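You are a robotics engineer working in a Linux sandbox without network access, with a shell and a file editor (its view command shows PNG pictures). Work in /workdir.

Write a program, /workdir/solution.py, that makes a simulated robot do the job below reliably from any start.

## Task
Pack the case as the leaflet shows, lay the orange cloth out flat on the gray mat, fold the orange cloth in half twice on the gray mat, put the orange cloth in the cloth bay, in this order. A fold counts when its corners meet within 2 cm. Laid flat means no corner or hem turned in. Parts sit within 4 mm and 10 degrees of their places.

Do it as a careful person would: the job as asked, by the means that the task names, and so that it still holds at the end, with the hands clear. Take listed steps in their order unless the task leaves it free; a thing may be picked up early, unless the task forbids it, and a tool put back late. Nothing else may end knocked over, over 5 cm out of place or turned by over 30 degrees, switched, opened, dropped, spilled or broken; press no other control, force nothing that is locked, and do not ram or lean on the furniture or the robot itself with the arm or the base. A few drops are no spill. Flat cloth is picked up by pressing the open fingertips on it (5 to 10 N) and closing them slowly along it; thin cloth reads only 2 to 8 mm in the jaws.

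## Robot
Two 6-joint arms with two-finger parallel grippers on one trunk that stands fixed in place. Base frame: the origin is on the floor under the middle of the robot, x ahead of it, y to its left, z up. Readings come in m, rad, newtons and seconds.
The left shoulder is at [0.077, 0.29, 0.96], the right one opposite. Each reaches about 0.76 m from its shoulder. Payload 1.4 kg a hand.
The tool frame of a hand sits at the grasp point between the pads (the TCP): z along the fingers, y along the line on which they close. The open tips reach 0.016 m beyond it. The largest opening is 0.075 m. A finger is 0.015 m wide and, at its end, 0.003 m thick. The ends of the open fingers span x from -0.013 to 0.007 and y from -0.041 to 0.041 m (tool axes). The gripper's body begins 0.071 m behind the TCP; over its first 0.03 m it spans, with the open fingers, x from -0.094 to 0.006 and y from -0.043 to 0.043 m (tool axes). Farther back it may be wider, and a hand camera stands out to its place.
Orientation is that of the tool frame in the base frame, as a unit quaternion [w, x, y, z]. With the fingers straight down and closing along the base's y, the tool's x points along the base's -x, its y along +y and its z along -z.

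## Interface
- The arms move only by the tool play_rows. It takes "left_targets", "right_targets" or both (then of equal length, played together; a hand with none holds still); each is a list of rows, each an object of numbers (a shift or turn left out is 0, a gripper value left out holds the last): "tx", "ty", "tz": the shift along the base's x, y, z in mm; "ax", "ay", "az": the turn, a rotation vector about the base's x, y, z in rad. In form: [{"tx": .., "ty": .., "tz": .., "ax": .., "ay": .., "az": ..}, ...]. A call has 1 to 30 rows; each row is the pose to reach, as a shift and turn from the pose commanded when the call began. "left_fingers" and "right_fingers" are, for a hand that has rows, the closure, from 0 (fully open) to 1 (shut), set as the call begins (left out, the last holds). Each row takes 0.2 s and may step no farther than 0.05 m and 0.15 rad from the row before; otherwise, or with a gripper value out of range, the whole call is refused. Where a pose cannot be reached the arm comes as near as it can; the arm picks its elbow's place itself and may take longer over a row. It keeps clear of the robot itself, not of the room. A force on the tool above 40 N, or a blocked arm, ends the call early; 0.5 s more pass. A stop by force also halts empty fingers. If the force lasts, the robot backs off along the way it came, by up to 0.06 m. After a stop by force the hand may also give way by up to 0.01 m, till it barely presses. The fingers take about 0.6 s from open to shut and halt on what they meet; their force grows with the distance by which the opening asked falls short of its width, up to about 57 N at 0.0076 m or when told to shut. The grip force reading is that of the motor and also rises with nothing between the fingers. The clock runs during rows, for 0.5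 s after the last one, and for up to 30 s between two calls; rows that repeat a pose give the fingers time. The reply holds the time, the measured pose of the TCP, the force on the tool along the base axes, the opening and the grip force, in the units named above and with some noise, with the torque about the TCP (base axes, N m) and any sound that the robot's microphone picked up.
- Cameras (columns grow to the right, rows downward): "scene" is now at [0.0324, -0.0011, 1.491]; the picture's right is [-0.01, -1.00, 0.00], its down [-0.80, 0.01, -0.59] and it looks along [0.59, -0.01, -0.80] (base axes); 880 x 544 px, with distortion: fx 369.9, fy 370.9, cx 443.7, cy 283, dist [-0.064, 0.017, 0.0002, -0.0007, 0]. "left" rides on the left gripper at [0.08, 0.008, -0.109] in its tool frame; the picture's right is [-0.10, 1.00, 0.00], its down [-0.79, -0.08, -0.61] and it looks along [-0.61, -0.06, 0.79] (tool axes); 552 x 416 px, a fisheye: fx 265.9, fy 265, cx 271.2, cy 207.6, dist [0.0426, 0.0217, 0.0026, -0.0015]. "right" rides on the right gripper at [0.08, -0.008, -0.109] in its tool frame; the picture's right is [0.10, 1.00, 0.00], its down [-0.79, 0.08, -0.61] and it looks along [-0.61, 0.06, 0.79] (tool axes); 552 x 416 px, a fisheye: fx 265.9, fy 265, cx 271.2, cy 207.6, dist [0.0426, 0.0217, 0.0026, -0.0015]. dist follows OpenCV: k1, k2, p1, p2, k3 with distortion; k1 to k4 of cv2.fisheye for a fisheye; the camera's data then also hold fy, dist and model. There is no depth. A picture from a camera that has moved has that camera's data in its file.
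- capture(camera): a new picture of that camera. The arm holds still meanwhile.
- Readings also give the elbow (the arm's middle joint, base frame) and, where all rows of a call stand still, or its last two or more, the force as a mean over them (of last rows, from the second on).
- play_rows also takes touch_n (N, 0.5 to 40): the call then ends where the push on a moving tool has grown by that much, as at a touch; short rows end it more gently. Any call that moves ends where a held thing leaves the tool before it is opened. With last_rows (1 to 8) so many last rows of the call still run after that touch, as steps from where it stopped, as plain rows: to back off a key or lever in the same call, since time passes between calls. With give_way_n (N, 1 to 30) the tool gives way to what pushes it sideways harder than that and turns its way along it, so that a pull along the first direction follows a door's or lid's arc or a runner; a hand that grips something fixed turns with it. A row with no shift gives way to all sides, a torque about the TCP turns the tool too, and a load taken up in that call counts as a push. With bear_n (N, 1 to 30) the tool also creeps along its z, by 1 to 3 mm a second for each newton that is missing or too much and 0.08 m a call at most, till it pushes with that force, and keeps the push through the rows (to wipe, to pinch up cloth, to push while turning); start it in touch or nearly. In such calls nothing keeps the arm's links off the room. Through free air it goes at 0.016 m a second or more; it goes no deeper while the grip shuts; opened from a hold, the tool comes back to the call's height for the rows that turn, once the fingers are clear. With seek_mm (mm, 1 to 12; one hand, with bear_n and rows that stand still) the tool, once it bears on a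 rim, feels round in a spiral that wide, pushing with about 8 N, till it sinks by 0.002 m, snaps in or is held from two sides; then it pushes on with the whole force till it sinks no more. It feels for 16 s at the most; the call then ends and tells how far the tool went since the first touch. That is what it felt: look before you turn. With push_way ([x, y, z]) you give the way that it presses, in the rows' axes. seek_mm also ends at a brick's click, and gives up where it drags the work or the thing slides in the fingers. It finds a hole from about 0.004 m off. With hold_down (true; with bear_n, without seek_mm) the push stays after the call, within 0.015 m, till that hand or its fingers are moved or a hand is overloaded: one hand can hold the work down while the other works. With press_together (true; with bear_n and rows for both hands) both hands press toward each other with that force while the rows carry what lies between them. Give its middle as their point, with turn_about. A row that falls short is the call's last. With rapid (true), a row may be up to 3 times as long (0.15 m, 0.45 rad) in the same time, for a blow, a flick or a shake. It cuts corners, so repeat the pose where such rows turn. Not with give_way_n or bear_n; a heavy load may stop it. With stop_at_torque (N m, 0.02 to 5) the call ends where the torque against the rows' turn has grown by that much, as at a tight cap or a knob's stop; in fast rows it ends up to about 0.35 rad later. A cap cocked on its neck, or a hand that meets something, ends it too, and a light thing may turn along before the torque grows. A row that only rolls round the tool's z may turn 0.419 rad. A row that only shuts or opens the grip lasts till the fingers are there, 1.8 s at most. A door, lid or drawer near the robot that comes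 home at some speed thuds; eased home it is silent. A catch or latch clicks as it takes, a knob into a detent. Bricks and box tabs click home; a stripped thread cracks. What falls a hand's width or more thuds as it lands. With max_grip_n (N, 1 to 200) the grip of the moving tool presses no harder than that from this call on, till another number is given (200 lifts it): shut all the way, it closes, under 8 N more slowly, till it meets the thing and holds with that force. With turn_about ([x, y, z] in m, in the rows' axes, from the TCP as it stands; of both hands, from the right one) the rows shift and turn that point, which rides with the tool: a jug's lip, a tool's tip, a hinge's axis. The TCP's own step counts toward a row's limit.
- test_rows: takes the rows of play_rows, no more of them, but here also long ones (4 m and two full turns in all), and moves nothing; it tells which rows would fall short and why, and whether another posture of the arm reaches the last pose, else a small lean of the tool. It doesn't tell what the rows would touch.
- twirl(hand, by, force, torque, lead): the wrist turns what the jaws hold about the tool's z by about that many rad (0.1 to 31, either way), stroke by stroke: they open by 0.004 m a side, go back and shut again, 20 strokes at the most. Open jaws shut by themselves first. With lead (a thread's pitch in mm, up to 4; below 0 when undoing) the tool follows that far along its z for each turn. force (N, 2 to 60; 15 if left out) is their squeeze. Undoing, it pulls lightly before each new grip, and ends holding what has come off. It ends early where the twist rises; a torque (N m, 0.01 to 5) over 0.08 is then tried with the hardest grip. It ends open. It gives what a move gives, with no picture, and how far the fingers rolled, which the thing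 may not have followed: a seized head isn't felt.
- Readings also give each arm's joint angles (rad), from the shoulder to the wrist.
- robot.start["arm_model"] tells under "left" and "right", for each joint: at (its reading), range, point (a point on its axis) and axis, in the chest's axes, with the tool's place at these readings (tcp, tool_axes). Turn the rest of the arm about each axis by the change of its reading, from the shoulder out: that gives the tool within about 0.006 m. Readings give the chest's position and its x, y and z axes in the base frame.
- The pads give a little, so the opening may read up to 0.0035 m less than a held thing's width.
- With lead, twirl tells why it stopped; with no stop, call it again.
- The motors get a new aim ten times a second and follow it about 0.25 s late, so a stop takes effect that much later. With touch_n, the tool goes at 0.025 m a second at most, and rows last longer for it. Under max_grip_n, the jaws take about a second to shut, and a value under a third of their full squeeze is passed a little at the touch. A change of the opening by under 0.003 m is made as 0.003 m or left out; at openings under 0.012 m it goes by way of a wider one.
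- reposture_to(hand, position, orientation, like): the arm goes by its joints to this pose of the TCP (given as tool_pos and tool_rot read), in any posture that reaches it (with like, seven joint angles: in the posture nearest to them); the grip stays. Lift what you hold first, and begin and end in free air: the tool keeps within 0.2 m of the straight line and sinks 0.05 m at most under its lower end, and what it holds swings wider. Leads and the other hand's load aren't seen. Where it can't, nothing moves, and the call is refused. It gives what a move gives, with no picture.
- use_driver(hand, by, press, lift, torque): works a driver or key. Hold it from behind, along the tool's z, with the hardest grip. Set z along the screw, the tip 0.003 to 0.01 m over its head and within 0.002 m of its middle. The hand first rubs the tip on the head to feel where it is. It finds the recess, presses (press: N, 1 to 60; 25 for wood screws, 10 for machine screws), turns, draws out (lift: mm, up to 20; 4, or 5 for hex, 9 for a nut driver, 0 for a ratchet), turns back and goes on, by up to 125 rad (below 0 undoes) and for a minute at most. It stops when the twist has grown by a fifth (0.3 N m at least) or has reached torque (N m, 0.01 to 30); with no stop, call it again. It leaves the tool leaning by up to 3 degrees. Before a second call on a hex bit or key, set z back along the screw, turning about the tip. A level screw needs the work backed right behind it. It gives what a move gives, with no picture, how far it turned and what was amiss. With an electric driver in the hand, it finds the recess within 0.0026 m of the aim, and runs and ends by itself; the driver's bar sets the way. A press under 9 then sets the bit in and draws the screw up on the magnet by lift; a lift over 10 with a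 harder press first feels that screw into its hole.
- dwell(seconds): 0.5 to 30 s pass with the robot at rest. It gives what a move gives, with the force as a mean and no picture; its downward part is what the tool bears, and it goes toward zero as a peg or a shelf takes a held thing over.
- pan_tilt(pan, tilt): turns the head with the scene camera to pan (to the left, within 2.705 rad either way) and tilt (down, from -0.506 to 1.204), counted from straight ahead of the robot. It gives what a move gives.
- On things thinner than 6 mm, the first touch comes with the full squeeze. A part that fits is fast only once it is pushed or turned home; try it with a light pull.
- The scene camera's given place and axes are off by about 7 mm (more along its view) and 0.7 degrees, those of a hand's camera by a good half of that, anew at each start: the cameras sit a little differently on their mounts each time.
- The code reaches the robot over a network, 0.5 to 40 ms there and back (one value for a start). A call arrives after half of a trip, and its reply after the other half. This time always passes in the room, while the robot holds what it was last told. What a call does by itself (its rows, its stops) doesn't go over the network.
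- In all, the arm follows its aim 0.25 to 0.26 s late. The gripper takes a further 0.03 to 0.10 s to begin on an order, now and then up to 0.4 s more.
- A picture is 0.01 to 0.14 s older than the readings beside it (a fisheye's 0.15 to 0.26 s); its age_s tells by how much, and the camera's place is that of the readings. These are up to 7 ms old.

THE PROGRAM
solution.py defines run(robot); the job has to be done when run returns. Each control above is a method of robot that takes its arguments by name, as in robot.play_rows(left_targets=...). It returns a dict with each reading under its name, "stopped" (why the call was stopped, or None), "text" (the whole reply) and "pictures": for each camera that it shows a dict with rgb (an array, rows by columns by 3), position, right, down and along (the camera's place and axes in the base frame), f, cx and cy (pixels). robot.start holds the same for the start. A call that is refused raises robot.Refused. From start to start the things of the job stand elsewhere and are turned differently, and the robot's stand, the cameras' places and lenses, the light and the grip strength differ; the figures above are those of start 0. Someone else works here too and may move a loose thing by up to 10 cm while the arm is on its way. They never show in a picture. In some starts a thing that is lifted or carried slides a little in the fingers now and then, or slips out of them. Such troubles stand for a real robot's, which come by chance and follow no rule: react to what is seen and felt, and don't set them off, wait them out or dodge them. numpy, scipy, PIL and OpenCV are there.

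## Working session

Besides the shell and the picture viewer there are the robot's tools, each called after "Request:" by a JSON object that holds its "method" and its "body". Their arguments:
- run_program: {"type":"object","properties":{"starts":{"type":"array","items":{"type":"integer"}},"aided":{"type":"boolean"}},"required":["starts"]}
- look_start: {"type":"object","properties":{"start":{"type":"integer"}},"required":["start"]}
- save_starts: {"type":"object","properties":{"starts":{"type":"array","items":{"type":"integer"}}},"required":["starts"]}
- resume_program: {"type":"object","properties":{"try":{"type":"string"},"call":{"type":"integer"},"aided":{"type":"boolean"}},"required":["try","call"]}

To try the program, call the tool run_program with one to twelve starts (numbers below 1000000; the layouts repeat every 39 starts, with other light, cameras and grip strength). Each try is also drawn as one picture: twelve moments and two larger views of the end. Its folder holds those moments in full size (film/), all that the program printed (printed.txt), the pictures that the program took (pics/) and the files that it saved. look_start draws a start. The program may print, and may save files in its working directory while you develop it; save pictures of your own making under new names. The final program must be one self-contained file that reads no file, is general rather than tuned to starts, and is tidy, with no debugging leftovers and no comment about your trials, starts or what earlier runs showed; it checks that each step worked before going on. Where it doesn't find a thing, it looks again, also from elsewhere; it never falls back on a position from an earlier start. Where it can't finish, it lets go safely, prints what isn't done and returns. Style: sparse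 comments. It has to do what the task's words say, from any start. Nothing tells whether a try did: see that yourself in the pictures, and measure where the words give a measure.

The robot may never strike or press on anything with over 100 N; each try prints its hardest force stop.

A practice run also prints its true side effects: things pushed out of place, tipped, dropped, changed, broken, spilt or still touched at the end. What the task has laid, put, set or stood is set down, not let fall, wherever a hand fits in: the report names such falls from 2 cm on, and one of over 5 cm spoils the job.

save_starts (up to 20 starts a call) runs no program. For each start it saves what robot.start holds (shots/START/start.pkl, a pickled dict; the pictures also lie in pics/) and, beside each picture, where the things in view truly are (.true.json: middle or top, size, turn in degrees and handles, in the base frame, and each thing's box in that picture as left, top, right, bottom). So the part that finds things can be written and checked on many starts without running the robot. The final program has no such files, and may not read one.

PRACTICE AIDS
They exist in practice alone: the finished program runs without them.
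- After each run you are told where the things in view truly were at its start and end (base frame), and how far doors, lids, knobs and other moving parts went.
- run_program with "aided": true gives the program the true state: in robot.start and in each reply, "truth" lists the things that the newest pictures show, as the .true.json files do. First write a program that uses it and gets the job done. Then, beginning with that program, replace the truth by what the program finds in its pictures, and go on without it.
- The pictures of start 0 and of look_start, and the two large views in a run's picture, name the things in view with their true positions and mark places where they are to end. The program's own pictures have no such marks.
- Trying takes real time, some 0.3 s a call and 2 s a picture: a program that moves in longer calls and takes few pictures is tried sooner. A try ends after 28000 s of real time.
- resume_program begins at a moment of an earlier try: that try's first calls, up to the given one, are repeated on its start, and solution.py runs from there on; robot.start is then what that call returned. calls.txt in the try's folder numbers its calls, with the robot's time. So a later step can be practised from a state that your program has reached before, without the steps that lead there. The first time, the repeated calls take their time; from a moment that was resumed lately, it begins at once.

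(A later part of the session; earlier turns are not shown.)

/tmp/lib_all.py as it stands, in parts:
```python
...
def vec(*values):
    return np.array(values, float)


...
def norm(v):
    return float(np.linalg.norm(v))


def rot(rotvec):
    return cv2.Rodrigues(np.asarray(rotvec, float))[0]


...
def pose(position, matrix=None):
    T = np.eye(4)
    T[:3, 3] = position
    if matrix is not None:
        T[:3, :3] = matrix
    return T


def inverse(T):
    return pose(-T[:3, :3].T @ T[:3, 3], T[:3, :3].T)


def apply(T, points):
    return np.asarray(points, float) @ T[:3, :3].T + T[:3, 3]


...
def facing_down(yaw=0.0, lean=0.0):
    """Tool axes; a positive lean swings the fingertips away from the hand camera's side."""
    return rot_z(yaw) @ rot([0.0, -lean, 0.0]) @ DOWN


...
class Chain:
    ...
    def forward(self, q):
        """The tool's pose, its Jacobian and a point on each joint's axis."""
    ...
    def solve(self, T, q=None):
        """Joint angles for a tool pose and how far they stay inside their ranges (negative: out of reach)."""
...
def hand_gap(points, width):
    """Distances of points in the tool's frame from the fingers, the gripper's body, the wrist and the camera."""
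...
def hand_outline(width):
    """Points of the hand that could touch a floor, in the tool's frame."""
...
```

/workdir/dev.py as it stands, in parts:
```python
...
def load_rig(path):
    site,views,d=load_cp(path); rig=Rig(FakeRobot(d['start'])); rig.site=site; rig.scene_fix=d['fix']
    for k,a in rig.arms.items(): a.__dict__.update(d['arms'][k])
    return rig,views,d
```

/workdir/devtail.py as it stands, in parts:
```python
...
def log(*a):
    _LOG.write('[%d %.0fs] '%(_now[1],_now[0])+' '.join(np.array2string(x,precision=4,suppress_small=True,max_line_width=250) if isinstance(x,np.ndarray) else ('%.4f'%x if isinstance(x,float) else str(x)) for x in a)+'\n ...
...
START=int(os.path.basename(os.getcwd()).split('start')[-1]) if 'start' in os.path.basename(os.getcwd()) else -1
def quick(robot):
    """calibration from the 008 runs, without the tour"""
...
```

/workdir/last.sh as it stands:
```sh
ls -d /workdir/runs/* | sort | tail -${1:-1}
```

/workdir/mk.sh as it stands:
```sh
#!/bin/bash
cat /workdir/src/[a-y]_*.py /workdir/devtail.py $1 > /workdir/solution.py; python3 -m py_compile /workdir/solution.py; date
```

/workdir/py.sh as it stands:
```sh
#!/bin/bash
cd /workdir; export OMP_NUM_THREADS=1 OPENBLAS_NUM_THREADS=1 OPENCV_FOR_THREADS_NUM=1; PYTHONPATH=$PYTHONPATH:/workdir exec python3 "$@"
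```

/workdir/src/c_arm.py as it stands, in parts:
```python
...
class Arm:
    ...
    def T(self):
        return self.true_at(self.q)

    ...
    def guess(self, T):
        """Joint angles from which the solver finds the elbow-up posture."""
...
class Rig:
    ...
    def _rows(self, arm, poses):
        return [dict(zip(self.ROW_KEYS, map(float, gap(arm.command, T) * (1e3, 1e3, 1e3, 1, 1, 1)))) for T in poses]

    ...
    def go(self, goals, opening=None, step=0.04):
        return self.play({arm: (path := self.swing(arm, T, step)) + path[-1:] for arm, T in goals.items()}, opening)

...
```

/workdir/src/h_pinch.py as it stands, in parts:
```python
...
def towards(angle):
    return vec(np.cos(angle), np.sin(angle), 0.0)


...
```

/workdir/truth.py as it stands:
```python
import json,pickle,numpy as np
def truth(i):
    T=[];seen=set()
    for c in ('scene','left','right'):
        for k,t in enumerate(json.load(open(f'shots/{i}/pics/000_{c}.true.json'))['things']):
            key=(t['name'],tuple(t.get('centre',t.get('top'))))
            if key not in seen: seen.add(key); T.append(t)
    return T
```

```bash
cd /workdir && python3 - <<'EOF'
import pickle,re
for s,calls in ((7,(5,6,9,10,16,18,35)),(33,(16,18,33,34,40))):
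    st,rec=pickle.load(open('runs/012_start%d/rec.pkl'%s,'rb'))
    for c in calls:
        n,k,r=rec[c-1]; t=r['text']
        lines=[l for l in t.split('\n') if not re.match(r'(left_|right_|time|chest|head)',l)]
        print(s,c,n,' | '.join(lines)[:420]); 
        if n=='play_rows': print('    ',r['left_tool_pos'],r['right_tool_pos'],r['left_joint angles'],r['right_joint angles'])
EOF
cut -c1-200 runs/012_start11/log.txt | head -24; cut -c1-200 runs/012_start1/log.txt | head -20
```

```text
7 5 play_rows left joints allow a turn about the tool's z of: [0.0, -1.396] | right joints allow a turn about the tool's z of: [0.175, -0.524]
     [0.3496, 0.115, 0.8722] [0.4749, 0.0181, 0.8716] [0.469, 0.506, 0.0, 1.634, 1.031, 1.503, 0.543] [0.651, 1.011, 0.0, 0.738, 1.272, 1.302, -1.52]
7 6 play_rows right hand out of reach, approached as far as the arm can: row 1 (row 1: the arm would meet the other arm; short by 0.011 m and 0.035 rad) | left joints allow a turn about the tool's z of: [0.0, -1.396] | right joints allow a turn about the tool's z of: [0.175, -0.524]
     [0.349, 0.1149, 0.871] [0.4742, 0.0192, 0.8717] [0.471, 0.51, 0.0, 1.634, 1.031, 1.504, 0.543] [0.653, 1.011, 0.0, 0.738, 1.272, 1.302, -1.52]
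7 9 play_rows left hand out of reach, approached as far as the arm can: row 2 (row 2: the arm would meet the other arm; short by 0.015 m and 0.0 rad) | left joints allow a turn about the tool's z of: [0.0, -1.396] | right joints allow a turn about the tool's z of: [0.0, 0.0]
     [0.3447, 0.1158, 0.8309] [0.4767, 0.028, 0.8172] [0.475, 0.567, 0.0, 1.721, 0.901, 1.506, 0.546] [0.66, 1.121, 0.0, 0.738, 1.19, 1.288, -1.531]
7 10 play_rows left hand out of reach, approached as far as the arm can: row 1 (row 1: the arm would meet the other arm; short by 0.038 m and 0.0 rad) | right hand out of reach, approached as far as the arm can: row 1 (row 1: the arm would meet the other arm; short by 0.035 m and 0.017 rad) | left joints allow a turn about the tool's z of: [0.0, -1.396] | right joints allow a turn about the tool's z of: [0.0, 0.0]
     [0.3446, 0.1161, 0.8196] [0.4784, 0.0306, 0.8118] [0.476, 0.59, 0.0, 1.731, 0.869, 1.511, 0.548] [0.661, 1.122, 0.0, 0.757, 1.157, 1.288, -1.529]
7 16 play_rows left hand out of reach, approached as far as the arm can: row 1 (row 1: the arm would meet the other arm; short by 0.021 m and 0.035 rad) | right hand out of reach, approached as far as the arm can: row 1 (row 1: the arm would meet the other arm; short by 0.035 m and 0.052 rad) | left joints allow a turn about the tool's z of: [0.0, -1.396] | right joints allow a turn about the tool's z of: [0.0, 0.0]
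     [0.344, 0.1161, 0.8204] [0.4783, 0.0312, 0.8109] [0.478, 0.59, 0.0, 1.73, 0.876, 1.511, 0.548] [0.661, 1.138, 0.0, 0.733, 1.175, 1.288, -1.531]
7 18 play_rows left hand out of reach, approached as far as the arm can: row 1 (row 1: the arm would meet the other arm; short by 0.01 m and 0.035 rad) | right hand out of reach, approached as far as the arm can: row 1 (row 1: the arm would meet the other arm; short by 0.021 m and 0.07 rad) | left joints allow a turn about the tool's z of: [0.0, -1.396] | right joints allow a turn about the tool's z of: [0.0, -0.524] | stops so far
     [0.3445, 0.1163, 0.8202] [0.4787, 0.0305, 0.8109] [0.476, 0.59, 0.0, 1.73, 0.874, 1.511, 0.548] [0.661, 1.138, 0.0, 0.733, 1.175, 1.29, -1.531]
7 35 play_rows left joints allow a turn about the tool's z of: [1.745, -0.873] | right joints allow a turn about the tool's z of: [1.745, -2.443] | stops so far: 2, the hardest at 40 N | stopped in row 3 (right hand): the force on the tool passed its limit at 40 N (the readings are from after the stop) (hand on the other arm); the commanded pose is now the measured one
     [0.4064, 0.2301, 0.7599] [0.3325, 0.1442, 0.7704] [0.117, 0.778, 0.0, 1.679, 0.768, 1.56, 0.677] [1.021, 1.358, 0.0, 0.457, 1.189, 1.648, 0.278]
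33 16 play_rows left joints allow a turn about the tool's z of: [1.745, -2.269] | right joints allow a turn about the tool's z of: [1.92, -2.094]
     [0.5116, 0.1959, 1.0593] [0.5072, -0.0385, 1.0412] [0.25, 0.661, 0.0, 0.621, 1.421, 1.574, -0.23] [0.529, 0.618, 0.0, 0.85, 1.037, 1.588, 0.065]
33 18 play_rows right hand out of reach, approached as far as the arm can: row 17 (row 17: the arm would meet the robot's body; short by 0.025 m and 0.0 rad) | left joints allow a turn about the tool's z of: [2.094, -2.269] | right joints allow a turn about the tool's z of: [0.0, -2.443]
     [0.2949, 0.1872, 0.7851] [0.3081, -0.0387, 0.7887] [0.44, 0.354, 0.0, 2.25, 0.471, 1.548, -0.037] [0.874, 0.325, 0.0, 2.419, -0.22, 1.796, 0.351]
33 33 play_rows right hand out of reach, approached as far as the arm can: row 1 (row 1: the arm would meet the other arm; short by 0.034 m and 0.052 rad) | left joints allow a turn about the tool's z of: [1.047, -0.175] | right joints allow a turn about the tool's z of: [2.967, 0.0]
     [0.2791, 0.1987, 0.8436] [0.3168, -0.0477, 0.8769] [0.572, 0.099, 0.0, 2.29, 0.716, 1.566, -0.901] [0.86, 0.56, 0.0, 1.525, 1.105, 1.576, -0.73]
33 34 play_rows right hand out of reach, approached as far as the arm can: row 1 (row 1: the arm would meet the other arm; short by 0.031 m and 0.017 rad) | left joints allow a turn about the tool's z of: [1.047, -3.142] | right joints allow a turn about the tool's z of: [2.967, -0.175]
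     [0.2788, 0.1953, 0.7947] [0.3135, -0.0452, 0.8615] [0.588, 0.241, 0.0, 2.368, 0.494, 1.573, -0.881] [0.873, 0.579, 0.0, 1.56, 1.054, 1.576, -0.731]
33 40 play_rows right hand out of reach, approached as far as the arm can: row 8 (row 8: joint 4 at its end (1 is at the shoulder); short by 0.009 m and 0.0 rad) | left joints allow a turn about the tool's z of: [1.047, -3.316] | right joints allow a turn about the tool's z of: [0.0, -1.222]
     [0.3456, 0.2029, 0.8837] [0.3796, -0.035, 0.9569] [0.469, 0.204, 0.0, 1.991, 0.883, 1.602, -1.0] [0.782, 0.752, 0.0, 0.888, 1.525, 1.597, -0.829]
[4 8s] start TRUE open 0.3100 top 0.7940 corners [[-6, 225, 1], [-6, 147, 0], [50, -1, 1], [-96, 142, 1]]
[4 8s] turn -0.5325
[4 8s] turn -1.2716
[9 16s]   STOP stopped in row 1 (left hand): the arm was blocked (arm near the other arm); the commanded pose is now the measured one
[10 17s]   STOP stopped in row 1 (left hand): the arm was blocked (arm near the other arm); the commanded pose is now the measured one
[10 17s]   pressed left yaw -0.40 lean 0.0 miss [ -0.6   1.9 111.4 -12.5   2.    8.2] F [-0.1  0.6  0.5]
[10 17s]   pressed right yaw 2.06 lean 0.0 miss [  21.1  -29.6  116.4    3.8    1.6 -121.3] F [-2.1 -1.2 -2.1]
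[13 18s]   shut left 0.0000 45.0000 miss [ -0.6   1.8 111.4 -12.5   2.    8.3] F [-1.47  0.98 -0.5 ]
[13 18s]   shut right 0.0000 44.6000 miss [  21.4  -29.8  117.7    3.2    2.3 -121.3] F [-3.01 -2.89 -1.28]
[16 20s]   carried left w 0.0000 miss [-239.2    4.2 -181.8   29.8  450.9  525.3] F [0.8 0.2 0.6]
[16 20s]   carried right w 0.0000 miss [ -95.4   90.  -172.4 -384.7  273.7 1130.8] F [-2.6 -3.1 -1.4]
[17 20s] hanging TRUE open 0.3100 top 0.7940 corners [[-6, 225, 1], [-6, 147, 0], [50, -1, 1], [-96, 142, 1]]
[18 22s]   carried left w 0.0000 miss [  3.4   6.9  96.2  -1.5  17.6 536.9] F [ 0.  -0.3  1.3]
[18 22s]   carried right w 0.0000 miss [ 146.3   88.9  109.    18.3   19.9 1149.6] F [-5.8 -6.4 -1.3]
[19 22s] laid TRUE open 0.3100 top 0.7940 corners [[-6, 225, 1], [-6, 147, 0], [50, -1, 1], [-96, 142, 1]]
[25 24s]   carried left w 0.0350 miss [ -0.1   9.3 -10.2  14.9  32.7 538.2] F [-1.   1.3 -1.3]
[25 24s]   carried right w 0.0350 miss [ 147.1   90.1   -0.4   15.9   25.8 1152.4] F [-4.4 -4.3 -0.7]
[29 29s] released TRUE open 0.3100 top 0.7940 corners [[-6, 225, 1], [-6, 147, 0], [50, -1, 1], [-96, 142, 1]]
[29 29s] checkpoint flat call 29
[29 29s] Traceback (most recent call last):
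  File "solution.py", line 1840, in run
    try: experiment(robot)
         ~~~~~~~~~~^^^^^^^
  File "solution.py", line 1946, in experiment
[4 7s] start TRUE open 0.2700 top 0.7910 corners [[-23, 196, 1], [4, 121, 1], [62, 29, 1], [-95, 80, 1]]
[4 7s] turn -1.0498
[4 7s] turn -1.5274
[10 20s]   pressed left yaw 0.26 lean 0.0 miss [-4.1  3.6 10.5 15.  11.9  5.8] F [-0.51  0.98  1.83]
[10 20s]   pressed right yaw 1.86 lean 0.6 miss [ -7.4  -9.   -0.9 -30.   28.2  -2. ] F [2.55 0.91 8.32]
[13 22s]   shut left 0.0000 44.0000 miss [-4.6  3.7  9.9 16.7 14.1  5.9] F [-0.41  0.75  1.65]
[13 22s]   shut right 0.0017 57.3000 miss [-10.4  -8.7  -0.8 -26.   42.8   0.1] F [-1.99 -2.67  6.86]
[16 24s]   carried left w 0.0000 miss [-236.9   20.2 -260.1 -143.1  595.7 1024.9] F [ 1.7  0.  -3. ]
[16 24s]   carried right w 0.0017 miss [-112.2  199.6 -281.6  -46.9   83.5 1532.2] F [-0.9 -0.7 -0.1]
[17 24s] hanging TRUE open 0.2800 top 0.7910 corners [[-23, 196, 1], [4, 121, 1], [44, 20, 8], [-99, 76, 1]]
[18 25s]   STOP stopped in row 2 (left hand): the arm was blocked (hand on the other arm); the commanded pose is now the measured one
[18 25s]   carried left w 0.0000 miss [  45.7   23.1   23.3   23.8   17.6 1059.4] F [ 2.4 -0.6 -0.7]
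[18 25s]   carried right w 0.0017 miss [ 177.8  196.9    1.8    2.    70.2 1523.4] F [-3.3 -3.  -0.7]
[19 25s] laid TRUE open 0.2800 top 0.7910 corners [[-23, 196, 1], [4, 122, 1], [44, 17, 4], [-99, 76, 1]]
[25 29s]   carried left w 0.0350 miss [  7.6   3.7 -78.7  -2.6  -1.1 160. ] F [ 2.3 -0.8  0.1]
[25 29s]   carried right w 0.0346 miss [ 34.1  41.4 -86.6  -6.9   9.4 307.4] F [ 2.7  2.1 -1.3]
[29 35s] released TRUE open 0.2800 top 0.7900 corners [[-23, 196, 1], [5, 122, 1], [53, 8, 1], [-101, 76, 1]]
[29 35s] checkpoint flat call 29
[29 35s] Traceback (most recent call last):
  File "solution.py", line 1840, in run
```

View /workdir/v/a.png

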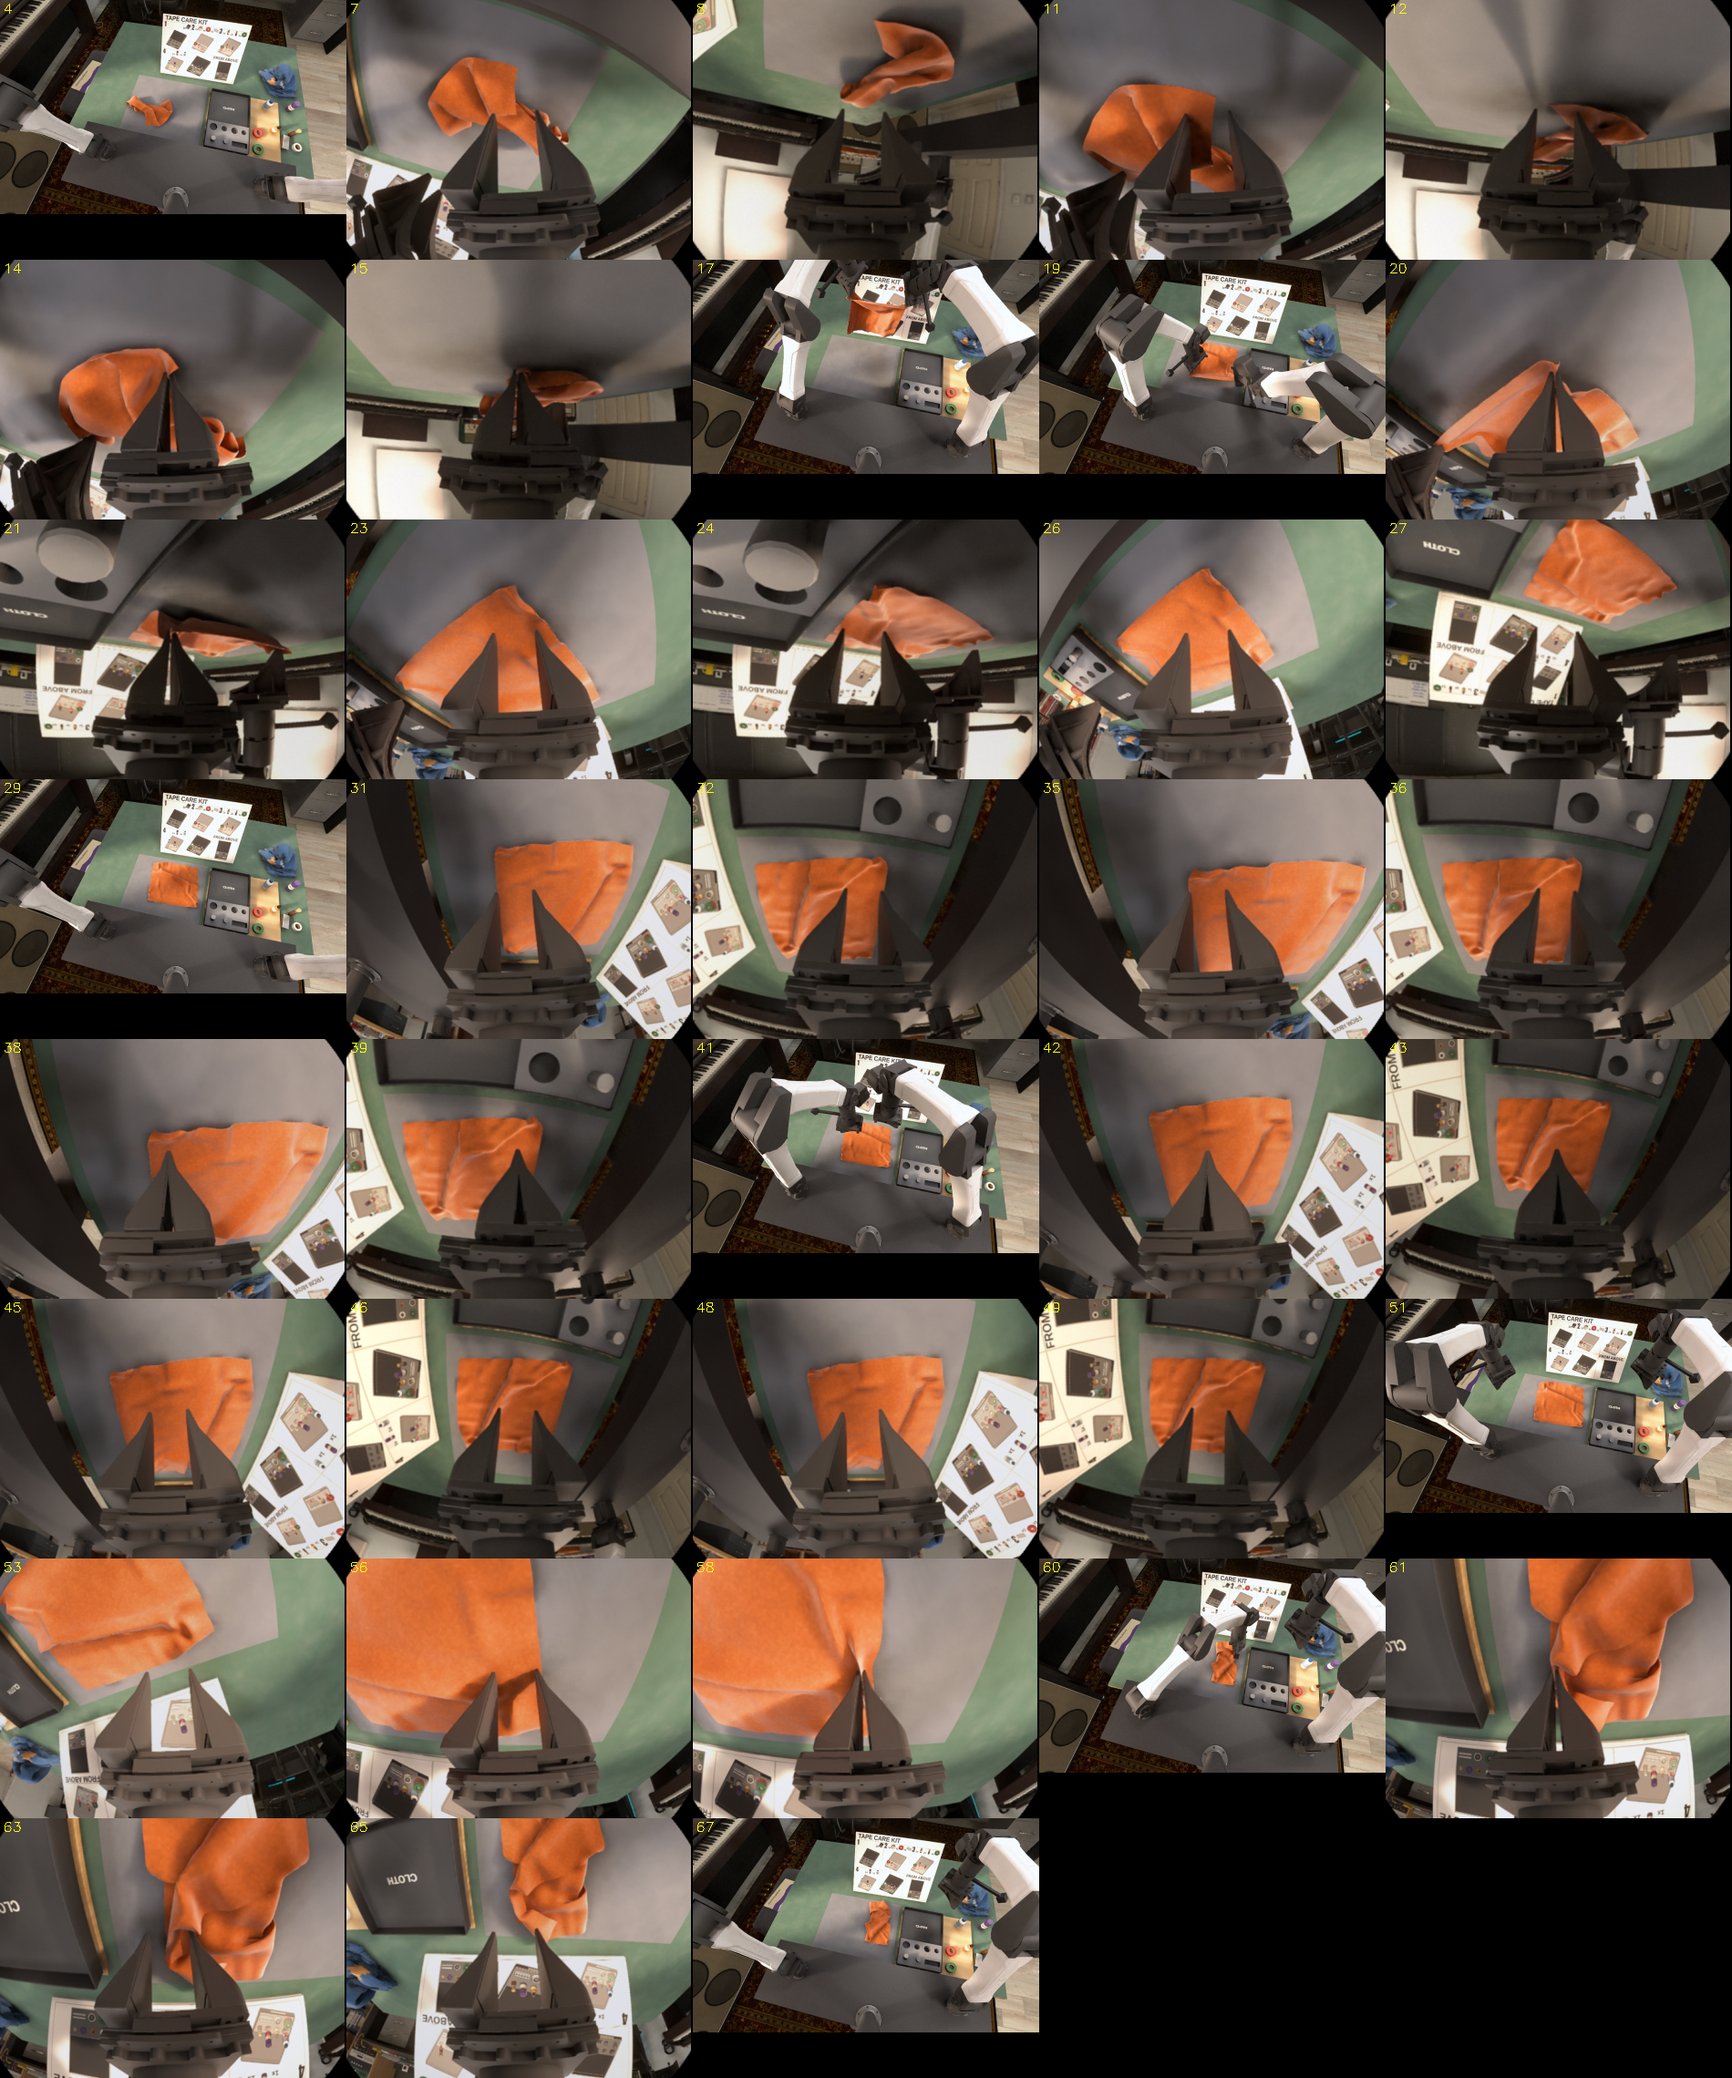

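```bash
cd /workdir && cat > /tmp/e2.py <<'EOF'
def experiment(robot):
    rig=quick(robot); rng=np.random.default_rng(START); out=[]
    rig.go({a:pose((0.36,0.22*a.side,0.95),facing_down(0)) for a in rig.arms.values()})
    def test(routes):
        call={a.name+'_targets':rig._rows(a,r) for a,r in routes.items()}
        try: t=robot.test_rows(**call)['text']
        except robot.Refused as e: t='refused '+str(e)
        out.append(({a.name:np.array(r) for a,r in routes.items()},t)); return t
    def ok(a,T): return a.chain.solve(T,a.guess(T))[1]>0.03
    n=0
    while n<110:
        mid=vec(rng.uniform(0.33,0.45),rng.uniform(-0.05,0.1),rng.choice([0.78,0.78,0.9,1.0])); ang=rng.choice([np.pi/2,np.pi/2,0.8,0.2]); 
        Rs={a:rot(rng.normal(0,0.1,3))@facing_down(-a.side*rng.uniform(-0.5,2.0),rng.uniform(0,0.75)) for a in rig.arms.values()}
        routes={a:[pose(mid+a.side*d/2*towards(ang),Rs[a]) for d in np.linspace(0.32,0.03,30)] for a in rig.arms.values()}
        if not all(ok(a,r[k]) for a,r in routes.items() for k in (0,-1)): continue
        t=test(routes); n+=1
        if n<4: log(t)
    n=0
    while n<50:
        a=rig.left if n%2 else rig.right
        R=facing_down(-a.side*rng.uniform(-0.5,2.0),rng.uniform(0,0.75)); y=a.side*rng.uniform(-0.15,0.1); z=rng.choice([0.765,0.765,0.85,1.05])
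        r=[pose((x,y,z),R) for x in np.linspace(0.38,0.09,30)]
        if not all(ok(a,r[k]) for k in (0,15)): continue
        o=rig.right if a is rig.left else rig.left
        t=test({a:r,o:[pose((0.3,0.45*o.side,0.95),facing_down(0))]*30}); n+=1
        if n<4: log(t)
    pickle.dump(out,open('probe.pkl','wb'))
EOF
./mk.sh /tmp/e2.py
```

```text
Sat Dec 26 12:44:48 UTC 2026
```

Request:
{"method": "run_program", "body": {"starts": [11]}}

```text
start 11: the program ran to its end; ended at 19 s after 164 calls; force stops 0; side effects: none; picture: runs/013_start11/film.png
truly, at the start (base frame, m): splicing block middle [0.434, -0.67, 0.755], turned 62.0 degrees; leader roll middle [0.207, -0.484, 0.757], turned 75.0 degrees; leader roll middle [0.252, -0.6, 0.756], turned 1.0 degrees; splicing roll middle [0.301, -0.478, 0.757], turned 39.0 degrees; head brush middle [0.297, -0.68, 0.775], turned 38.0 degrees; oil bottle middle [0.369, -0.494, 0.786], turned 21.0 degrees; head cleaner bottle middle [0.481, -0.498, 0.787], turned -90.0 degrees; swab tube middle [0.492, -0.585, 0.788], turned 2.0 degrees; orange cloth middle [0.332, 0.11, 0.757], its own corners [[0.339, 0.215, 0.741], [0.339, 0.137, 0.74], [0.395, -0.011, 0.741], [0.249, 0.132, 0.741]], 31% lying open; gray mat top [0.345, -0.01, 0.74], turned -90.0 degrees; cloth bay top [0.408, -0.332, 0.753], turned -90.0 degrees; case board middle [0.345, -0.41, 0.744], turned -90.0 degrees; tape care case middle [0.345, -0.332, 0.774], turned -90.0 degrees; case leaflet middle [0.664, -0.058, 0.873], turned -84.0 degrees
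truly, at the end (base frame, m): splicing block middle [0.434, -0.67, 0.755], turned 62.0 degrees; leader roll middle [0.207, -0.484, 0.757], turned 75.0 degrees; leader roll middle [0.252, -0.6, 0.756], turned 1.0 degrees; splicing roll middle [0.301, -0.478, 0.757], turned 39.0 degrees; head brush middle [0.297, -0.68, 0.775], turned 38.0 degrees; oil bottle middle [0.369, -0.494, 0.786], turned 21.0 degrees; head cleaner bottle middle [0.481, -0.498, 0.787], turned -90.0 degrees; swab tube middle [0.492, -0.585, 0.788], turned 2.0 degrees; orange cloth middle [0.332, 0.11, 0.757], its own corners [[0.339, 0.215, 0.741], [0.339, 0.137, 0.74], [0.395, -0.011, 0.741], [0.249, 0.132, 0.741]], 31% lying open; gray mat top [0.345, -0.01, 0.74], turned -90.0 degrees; cloth bay top [0.408, -0.332, 0.753], turned -90.0 degrees; tape care case middle [0.345, -0.332, 0.774], turned -90.0 degrees; case board middle [0.345, -0.41, 0.744], turned -90.0 degrees; case leaflet middle [0.664, -0.058, 0.873], turned -84.0 degrees
```

```bash
cd /workdir; cut -c1-700 $(./last.sh)/log.txt
```

```text
[5 12s] every row is in reach
[6 12s] right hand would fall short: row 1, 2, 3, 4, 5, 6, 7, 8, 9, 10, 11, 12, 13, 14, 15, 16, 17, 18, 19, 20, 21, 22, 23, 24, 25, 26, 27, 28, 29, 30 (row 1: the arm would meet the robot's body; short by 0.017 m and 0.035 rad; another posture of the arm reaches the last pose)
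[7 12s] left hand would fall short: row 21 (row 21: the arm would meet the other arm; short by 0.003 m and 0.0 rad; another posture of the arm reaches the last pose)
[115 12s] right hand would fall short: row 8, 9, 10, 11, 12, 13, 14, 15, 16, 17, 18, 19, 20, 21, 22, 23, 24, 25, 26, 27, 28, 29, 30 (row 8: the arm would meet the robot's body; short by 0.011 m and 0.0 rad; no clear posture reaches the last pose from here)
[116 12s] left hand would fall short: row 20, 21, 22, 23, 24, 25, 26, 27, 28, 29, 30 (row 20: the arm would meet the robot's body; short by 0.008 m and 0.0 rad; no clear posture reaches the last pose from here)
[117 12s] right hand would fall short: row 17, 18, 19, 20, 21, 22, 23, 24, 25, 26, 27, 28, 29, 30 (row 17: the arm would meet the robot's body; short by 0.011 m and 0.0 rad; no clear posture reaches the last pose from here)
[164 12s] wall 80.2251
```

```bash
cd /workdir && cat > /tmp/pr.py <<'EOF'
from dev import *
import re
out=pickle.load(open('runs/013_start11/probe.pkl','rb'))
rig,_,d=load_rig('runs/008_start11/cp_cal.pkl')
print(rig.left.chain.limits, rig.left.chain.points, rig.left.chain.axes, rig.left.chain.tool)
def balls(arm,T):
    q=arm.chain.solve(T,arm.guess(T))[0]; P=arm.chain.forward(q)[2]
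    return P
def box(lo,hi,n=5):
    g=np.stack(np.meshgrid(*[np.linspace(a,b,n) for a,b in zip(lo,hi)]),-1).reshape(-1,3); return g
H=np.vstack([hand_outline(0.075),box((-0.094,-0.05,-0.135),(0.006,0.05,-0.068),7),[(-0.044+0.04*np.cos(a),0.04*np.sin(a),z) for a in np.arange(0,6.28,0.5) for z in np.arange(-0.26,-0.1,0.02)]])
for routes,t in out[:110]:
    ms=re.findall(r'(left|right) hand would fall short: row (\d+)[^(]*\(row \d+: ([^;]*); short by ([\d.]+)',t)
    ms=[m for m in ms if 'other arm' in m[2]]
    if not ms: 
        if 'short' not in t: print('none; last gap %.3f'%hand_gap(apply(inverse(routes['left'][-1])@routes['right'][-1],H),0.075).min())
        continue
    k=min(int(m[1]) for m in ms)-1
    L,R=routes['left'][k],routes['right'][k]; g=hand_gap(apply(inverse(L)@R,H),0.075)
    def yl(T): return 'yaw %.2f lean %.2f'%(np.arctan2(-T[0,1],T[1,1]),np.arccos(-T[2,2]))
    w=L[:3,3]-R[:3,3]
    print('row',k+1,'dist %.3f ang %.1f'%(norm(w),np.arctan2(w[1],w[0])),'gap %.3f'%g.min(),H[g.argmin()].round(3),apply(inverse(L)@R,H[g.argmin()]).round(3),yl(L),'|',yl(R),ms[0][3])
EOF
./py.sh /tmp/pr.py | cut -c1-170
```

```text
[[-2.5831  3.0194]
 [-1.5359  2.0595]
 [ 0.0349  3.0543]
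 [-1.5359  1.5359]
 [ 0.0349  3.1067]
 [-2.0595  2.0595]] [[ 0.0601  0.2999  0.9191]
 [ 0.0731  0.2847  0.96  ]
 [ 0.152   0.1928  1.1946]
 [ 0.3159  0.0018  1.2121]
 [ 0.3421 -0.0287  1.1385]
 [ 0.3167  0.0012  1.1029]] [[ 0.      0.     -1.    ]
 [ 0.7589  0.6512  0.    ]
 [ 0.7589  0.6512  0.    ]
 [ 0.7589  0.6512  0.    ]
 [ 0.6512 -0.7589  0.0093]
 [-0.0103  0.0034  0.9999]] [[-0.9999  0.0059  0.0103  0.2741]
 [ 0.0059  1.     -0.0034  0.001 ]
 [-0.0103 -0.0033 -0.9999  0.9714]
 [ 0.      0.      0.      1.    ]]
none; last gap -0.024
row 21 dist 0.120 ang 0.2 gap 0.005 [-0.027 -0.017 -0.068] [ 0.085 -0.006 -0.138] yaw 0.27 lean 0.59 | yaw 0.06 lean 0.71 0.003
none; last gap -0.034
row 29 dist 0.040 ang 0.8 gap -0.028 [-0.094 -0.033 -0.068] [-0.03  -0.022 -0.107] yaw -0.03 lean 0.02 | yaw 0.86 lean 0.58 0.006
none; last gap -0.036
row 21 dist 0.120 ang 1.6 gap -0.003 [ 0.006  0.066 -0.078] [-0.007 -0.061 -0.074] yaw -0.13 lean 0.17 | yaw -0.10 lean 0.16 0.004
none; last gap -0.036
none; last gap -0.035
none; last gap -0.034
row 29 dist 0.040 ang 1.6 gap -0.029 [-0.077  0.05  -0.09 ] [-0.065 -0.007 -0.099] yaw -1.01 lean 0.69 | yaw 0.33 lean 0.61 0.004
row 18 dist 0.150 ang 0.2 gap -0.010 [-0.077  0.05  -0.068] [ 0.04   0.001 -0.124] yaw 0.12 lean 0.45 | yaw -0.30 lean 0.40 0.004
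row 22 dist 0.110 ang 1.6 gap -0.012 [-0.094 -0.04  -0.07 ] [-0.01  -0.038 -0.093] yaw 0.50 lean 0.04 | yaw 1.92 lean 0.36 0.005
none; last gap -0.033
none; last gap -0.033
none; last gap -0.036
row 19 dist 0.140 ang 1.6 gap -0.014 [-0.077  0.05  -0.124] [-0.08  -0.035 -0.104] yaw -0.96 lean 0.39 | yaw -0.05 lean 0.73 0.004
none; last gap -0.032
none; last gap -0.037
row 24 dist 0.090 ang 0.2 gap -0.031 [-0.094 -0.05  -0.09 ] [-0.056 -0.014 -0.104] yaw -1.40 lean 0.43 | yaw 1.25 lean 0.58 0.004
none; last gap -0.036
none; last gap -0.033
row 22 dist 0.110 ang 0.2 gap -0.016 [-0.094 -0.05  -0.079] [-0.018 -0.034 -0.094] yaw -0.47 lean 0.18 | yaw 0.41 lean 0.16 0.005
row 30 dist 0.030 ang 1.6 gap -0.031 [-0.077  0.05  -0.09 ] [-0.063  0.01  -0.104] yaw -1.31 lean 0.70 | yaw 0.59 lean 0.61 0.004
none; last gap -0.035
none; last gap -0.032
none; last gap -0.036
none; last gap -0.035
none; last gap -0.026
none; last gap -0.037
row 14 dist 0.190 ang 0.8 gap 0.020 [ 0.006  0.064 -0.069] [ 0.089 -0.033 -0.134] yaw 0.22 lean 0.68 | yaw -0.31 lean 0.45 0.004
none; last gap -0.035
none; last gap -0.033
row 27 dist 0.060 ang 1.6 gap -0.030 [-0.085  0.064 -0.069] [-0.051  0.007 -0.098] yaw -0.24 lean 0.64 | yaw 0.91 lean 0.53 0.005
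none; last gap -0.035
none; last gap -0.033
row 16 dist 0.170 ang 1.6 gap -0.013 [-0.094  0.05  -0.135] [-0.081 -0.032 -0.12 ] yaw -0.89 lean 0.17 | yaw 0.39 lean 0.30 0.005
row 20 dist 0.130 ang 0.2 gap -0.008 [-0.094 -0.066 -0.078] [ 0.057 -0.009 -0.12 ] yaw -0.75 lean 0.50 | yaw 1.64 lean 0.09 0.004
none; last gap -0.033
row 20 dist 0.130 ang 1.6 gap -0.014 [-0.094  0.05  -0.09 ] [-0.065 -0.036 -0.084] yaw 0.03 lean 0.33 | yaw 0.87 lean 0.19 0.006
row 23 dist 0.100 ang 1.6 gap -0.021 [-0.094  0.033 -0.068] [-0.02  -0.029 -0.108] yaw 0.05 lean 0.14 | yaw 0.96 lean 0.46 0.005
row 21 dist 0.120 ang 1.6 gap 0.001 [-0.094  0.    -0.068] [-0.001 -0.051 -0.081] yaw 0.52 lean 0.11 | yaw 1.34 lean 0.19 0.004
none; last gap -0.035
row 20 dist 0.130 ang 1.6 gap 0.014 [-0.011  0.05  -0.079] [ 0.016 -0.075 -0.07 ] yaw 0.24 lean 0.30 | yaw -0.12 lean 0.45 0.003
none; last gap -0.038
row 19 dist 0.140 ang 0.8 gap 0.001 [-0.076 -0.062 -0.061] [-0.063 -0.066 -0.078] yaw -0.55 lean 0.47 | yaw 1.13 lean 0.37 0.005
none; last gap -0.034
row 21 dist 0.120 ang 1.6 gap -0.030 [-0.094  0.05  -0.068] [-0.059 -0.016 -0.105] yaw -1.08 lean 0.11 | yaw 0.50 lean 0.47 0.004
none; last gap -0.037
none; last gap -0.033
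none; last gap -0.034
none; last gap -0.033
row 25 dist 0.080 ang 0.2 gap -0.016 [-0.027 -0.017 -0.068] [ 0.057 -0.002 -0.116] yaw 0.37 lean 0.58 | yaw 0.47 lean 0.87 0.005
none; last gap -0.032
row 13 dist 0.200 ang 0.8 gap 0.006 [-0.094  0.05  -0.135] [-0.022 -0.04  -0.191] yaw 0.35 lean 0.78 | yaw 0.36 lean 0.22 0.005
none; last gap -0.033
none; last gap -0.036
none; last gap -0.037
none; last gap -0.033
row 16 dist 0.170 ang 0.2 gap 0.004 [-0.076  0.062 -0.061] [-0.003 -0.067 -0.082] yaw -0.82 lean 0.55 | yaw -0.49 lean 0.11 0.005
row 23 dist 0.100 ang 0.8 gap -0.018 [-0.077  0.05  -0.102] [-0.071 -0.021 -0.086] yaw -1.08 lean 0.77 | yaw 0.19 lean 0.21 0.003
none; last gap -0.033
row 18 dist 0.150 ang 1.6 gap 0.006 [-0.094  0.05  -0.068] [ 0.004 -0.056 -0.111] yaw 0.40 lean 0.59 | yaw 1.19 lean 0.46 0.006
none; last gap -0.033
none; last gap -0.034
none; last gap -0.036
none; last gap -0.033
row 20 dist 0.130 ang 0.2 gap -0.014 [-0.094 -0.066 -0.078] [-0.042 -0.036 -0.099] yaw -1.41 lean 0.27 | yaw 0.97 lean 0.41 0.004
none; last gap -0.035
row 18 dist 0.150 ang 1.6 gap 0.008 [-0.061  0.05  -0.102] [-0.098 -0.073 -0.082] yaw -0.28 lean 0.19 | yaw 0.06 lean 0.04 0.003
row 20 dist 0.130 ang 1.6 gap -0.002 [ 0.006  0.05  -0.102] [-0.092 -0.048 -0.07 ] yaw -1.14 lean 0.34 | yaw -0.19 lean 0.15 0.003
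row 23 dist 0.100 ang 0.2 gap -0.029 [-0.094 -0.038 -0.078] [-0.024 -0.02  -0.097] yaw -1.39 lean 0.26 | yaw 0.52 lean 0.25 0.005
none; last gap -0.033
none; last gap -0.032
none; last gap -0.033
none; last gap -0.030
none; last gap -0.035
none; last gap -0.033
none; last gap -0.033
none; last gap -0.036
none; last gap -0.033
row 29 dist 0.040 ang 1.6 gap -0.032 [-0.061  0.05  -0.102] [-0.061 -0.014 -0.103] yaw -0.58 lean 0.73 | yaw 0.72 lean 0.44 0.005
row 23 dist 0.100 ang 0.2 gap -0.010 [-0.077 -0.033 -0.068] [ 0.044  0.006 -0.12 ] yaw 0.06 lean 0.33 | yaw 1.82 lean 0.54 0.004
none; last gap -0.034
none; last gap -0.035
row 23 dist 0.100 ang 0.2 gap -0.023 [-0.085 -0.064 -0.069] [-0.049 -0.027 -0.103] yaw -1.39 lean 0.36 | yaw 0.89 lean 0.53 0.004
none; last gap -0.033
none; last gap -0.033
none; last gap -0.032
none; last gap -0.030
none; last gap -0.033
none; last gap -0.033
row 22 dist 0.110 ang 1.6 gap -0.008 [-0.059  0.058 -0.044] [-0.054 -0.053 -0.06 ] yaw -0.12 lean 0.13 | yaw 0.18 lean 0.31 0.005
row 25 dist 0.080 ang 1.6 gap -0.007 [ 0.006  0.05  -0.135] [ 0.045 -0.009 -0.109] yaw 0.45 lean 0.27 | yaw -0.49 lean 0.54 0.004
row 23 dist 0.100 ang 1.6 gap -0.009 [-0.027  0.05  -0.068] [-0.058 -0.053 -0.065] yaw -0.58 lean 0.38 | yaw 0.02 lean 0.47 0.004
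none; last gap -0.027
none; last gap -0.034
none; last gap -0.033
none; last gap -0.033
```

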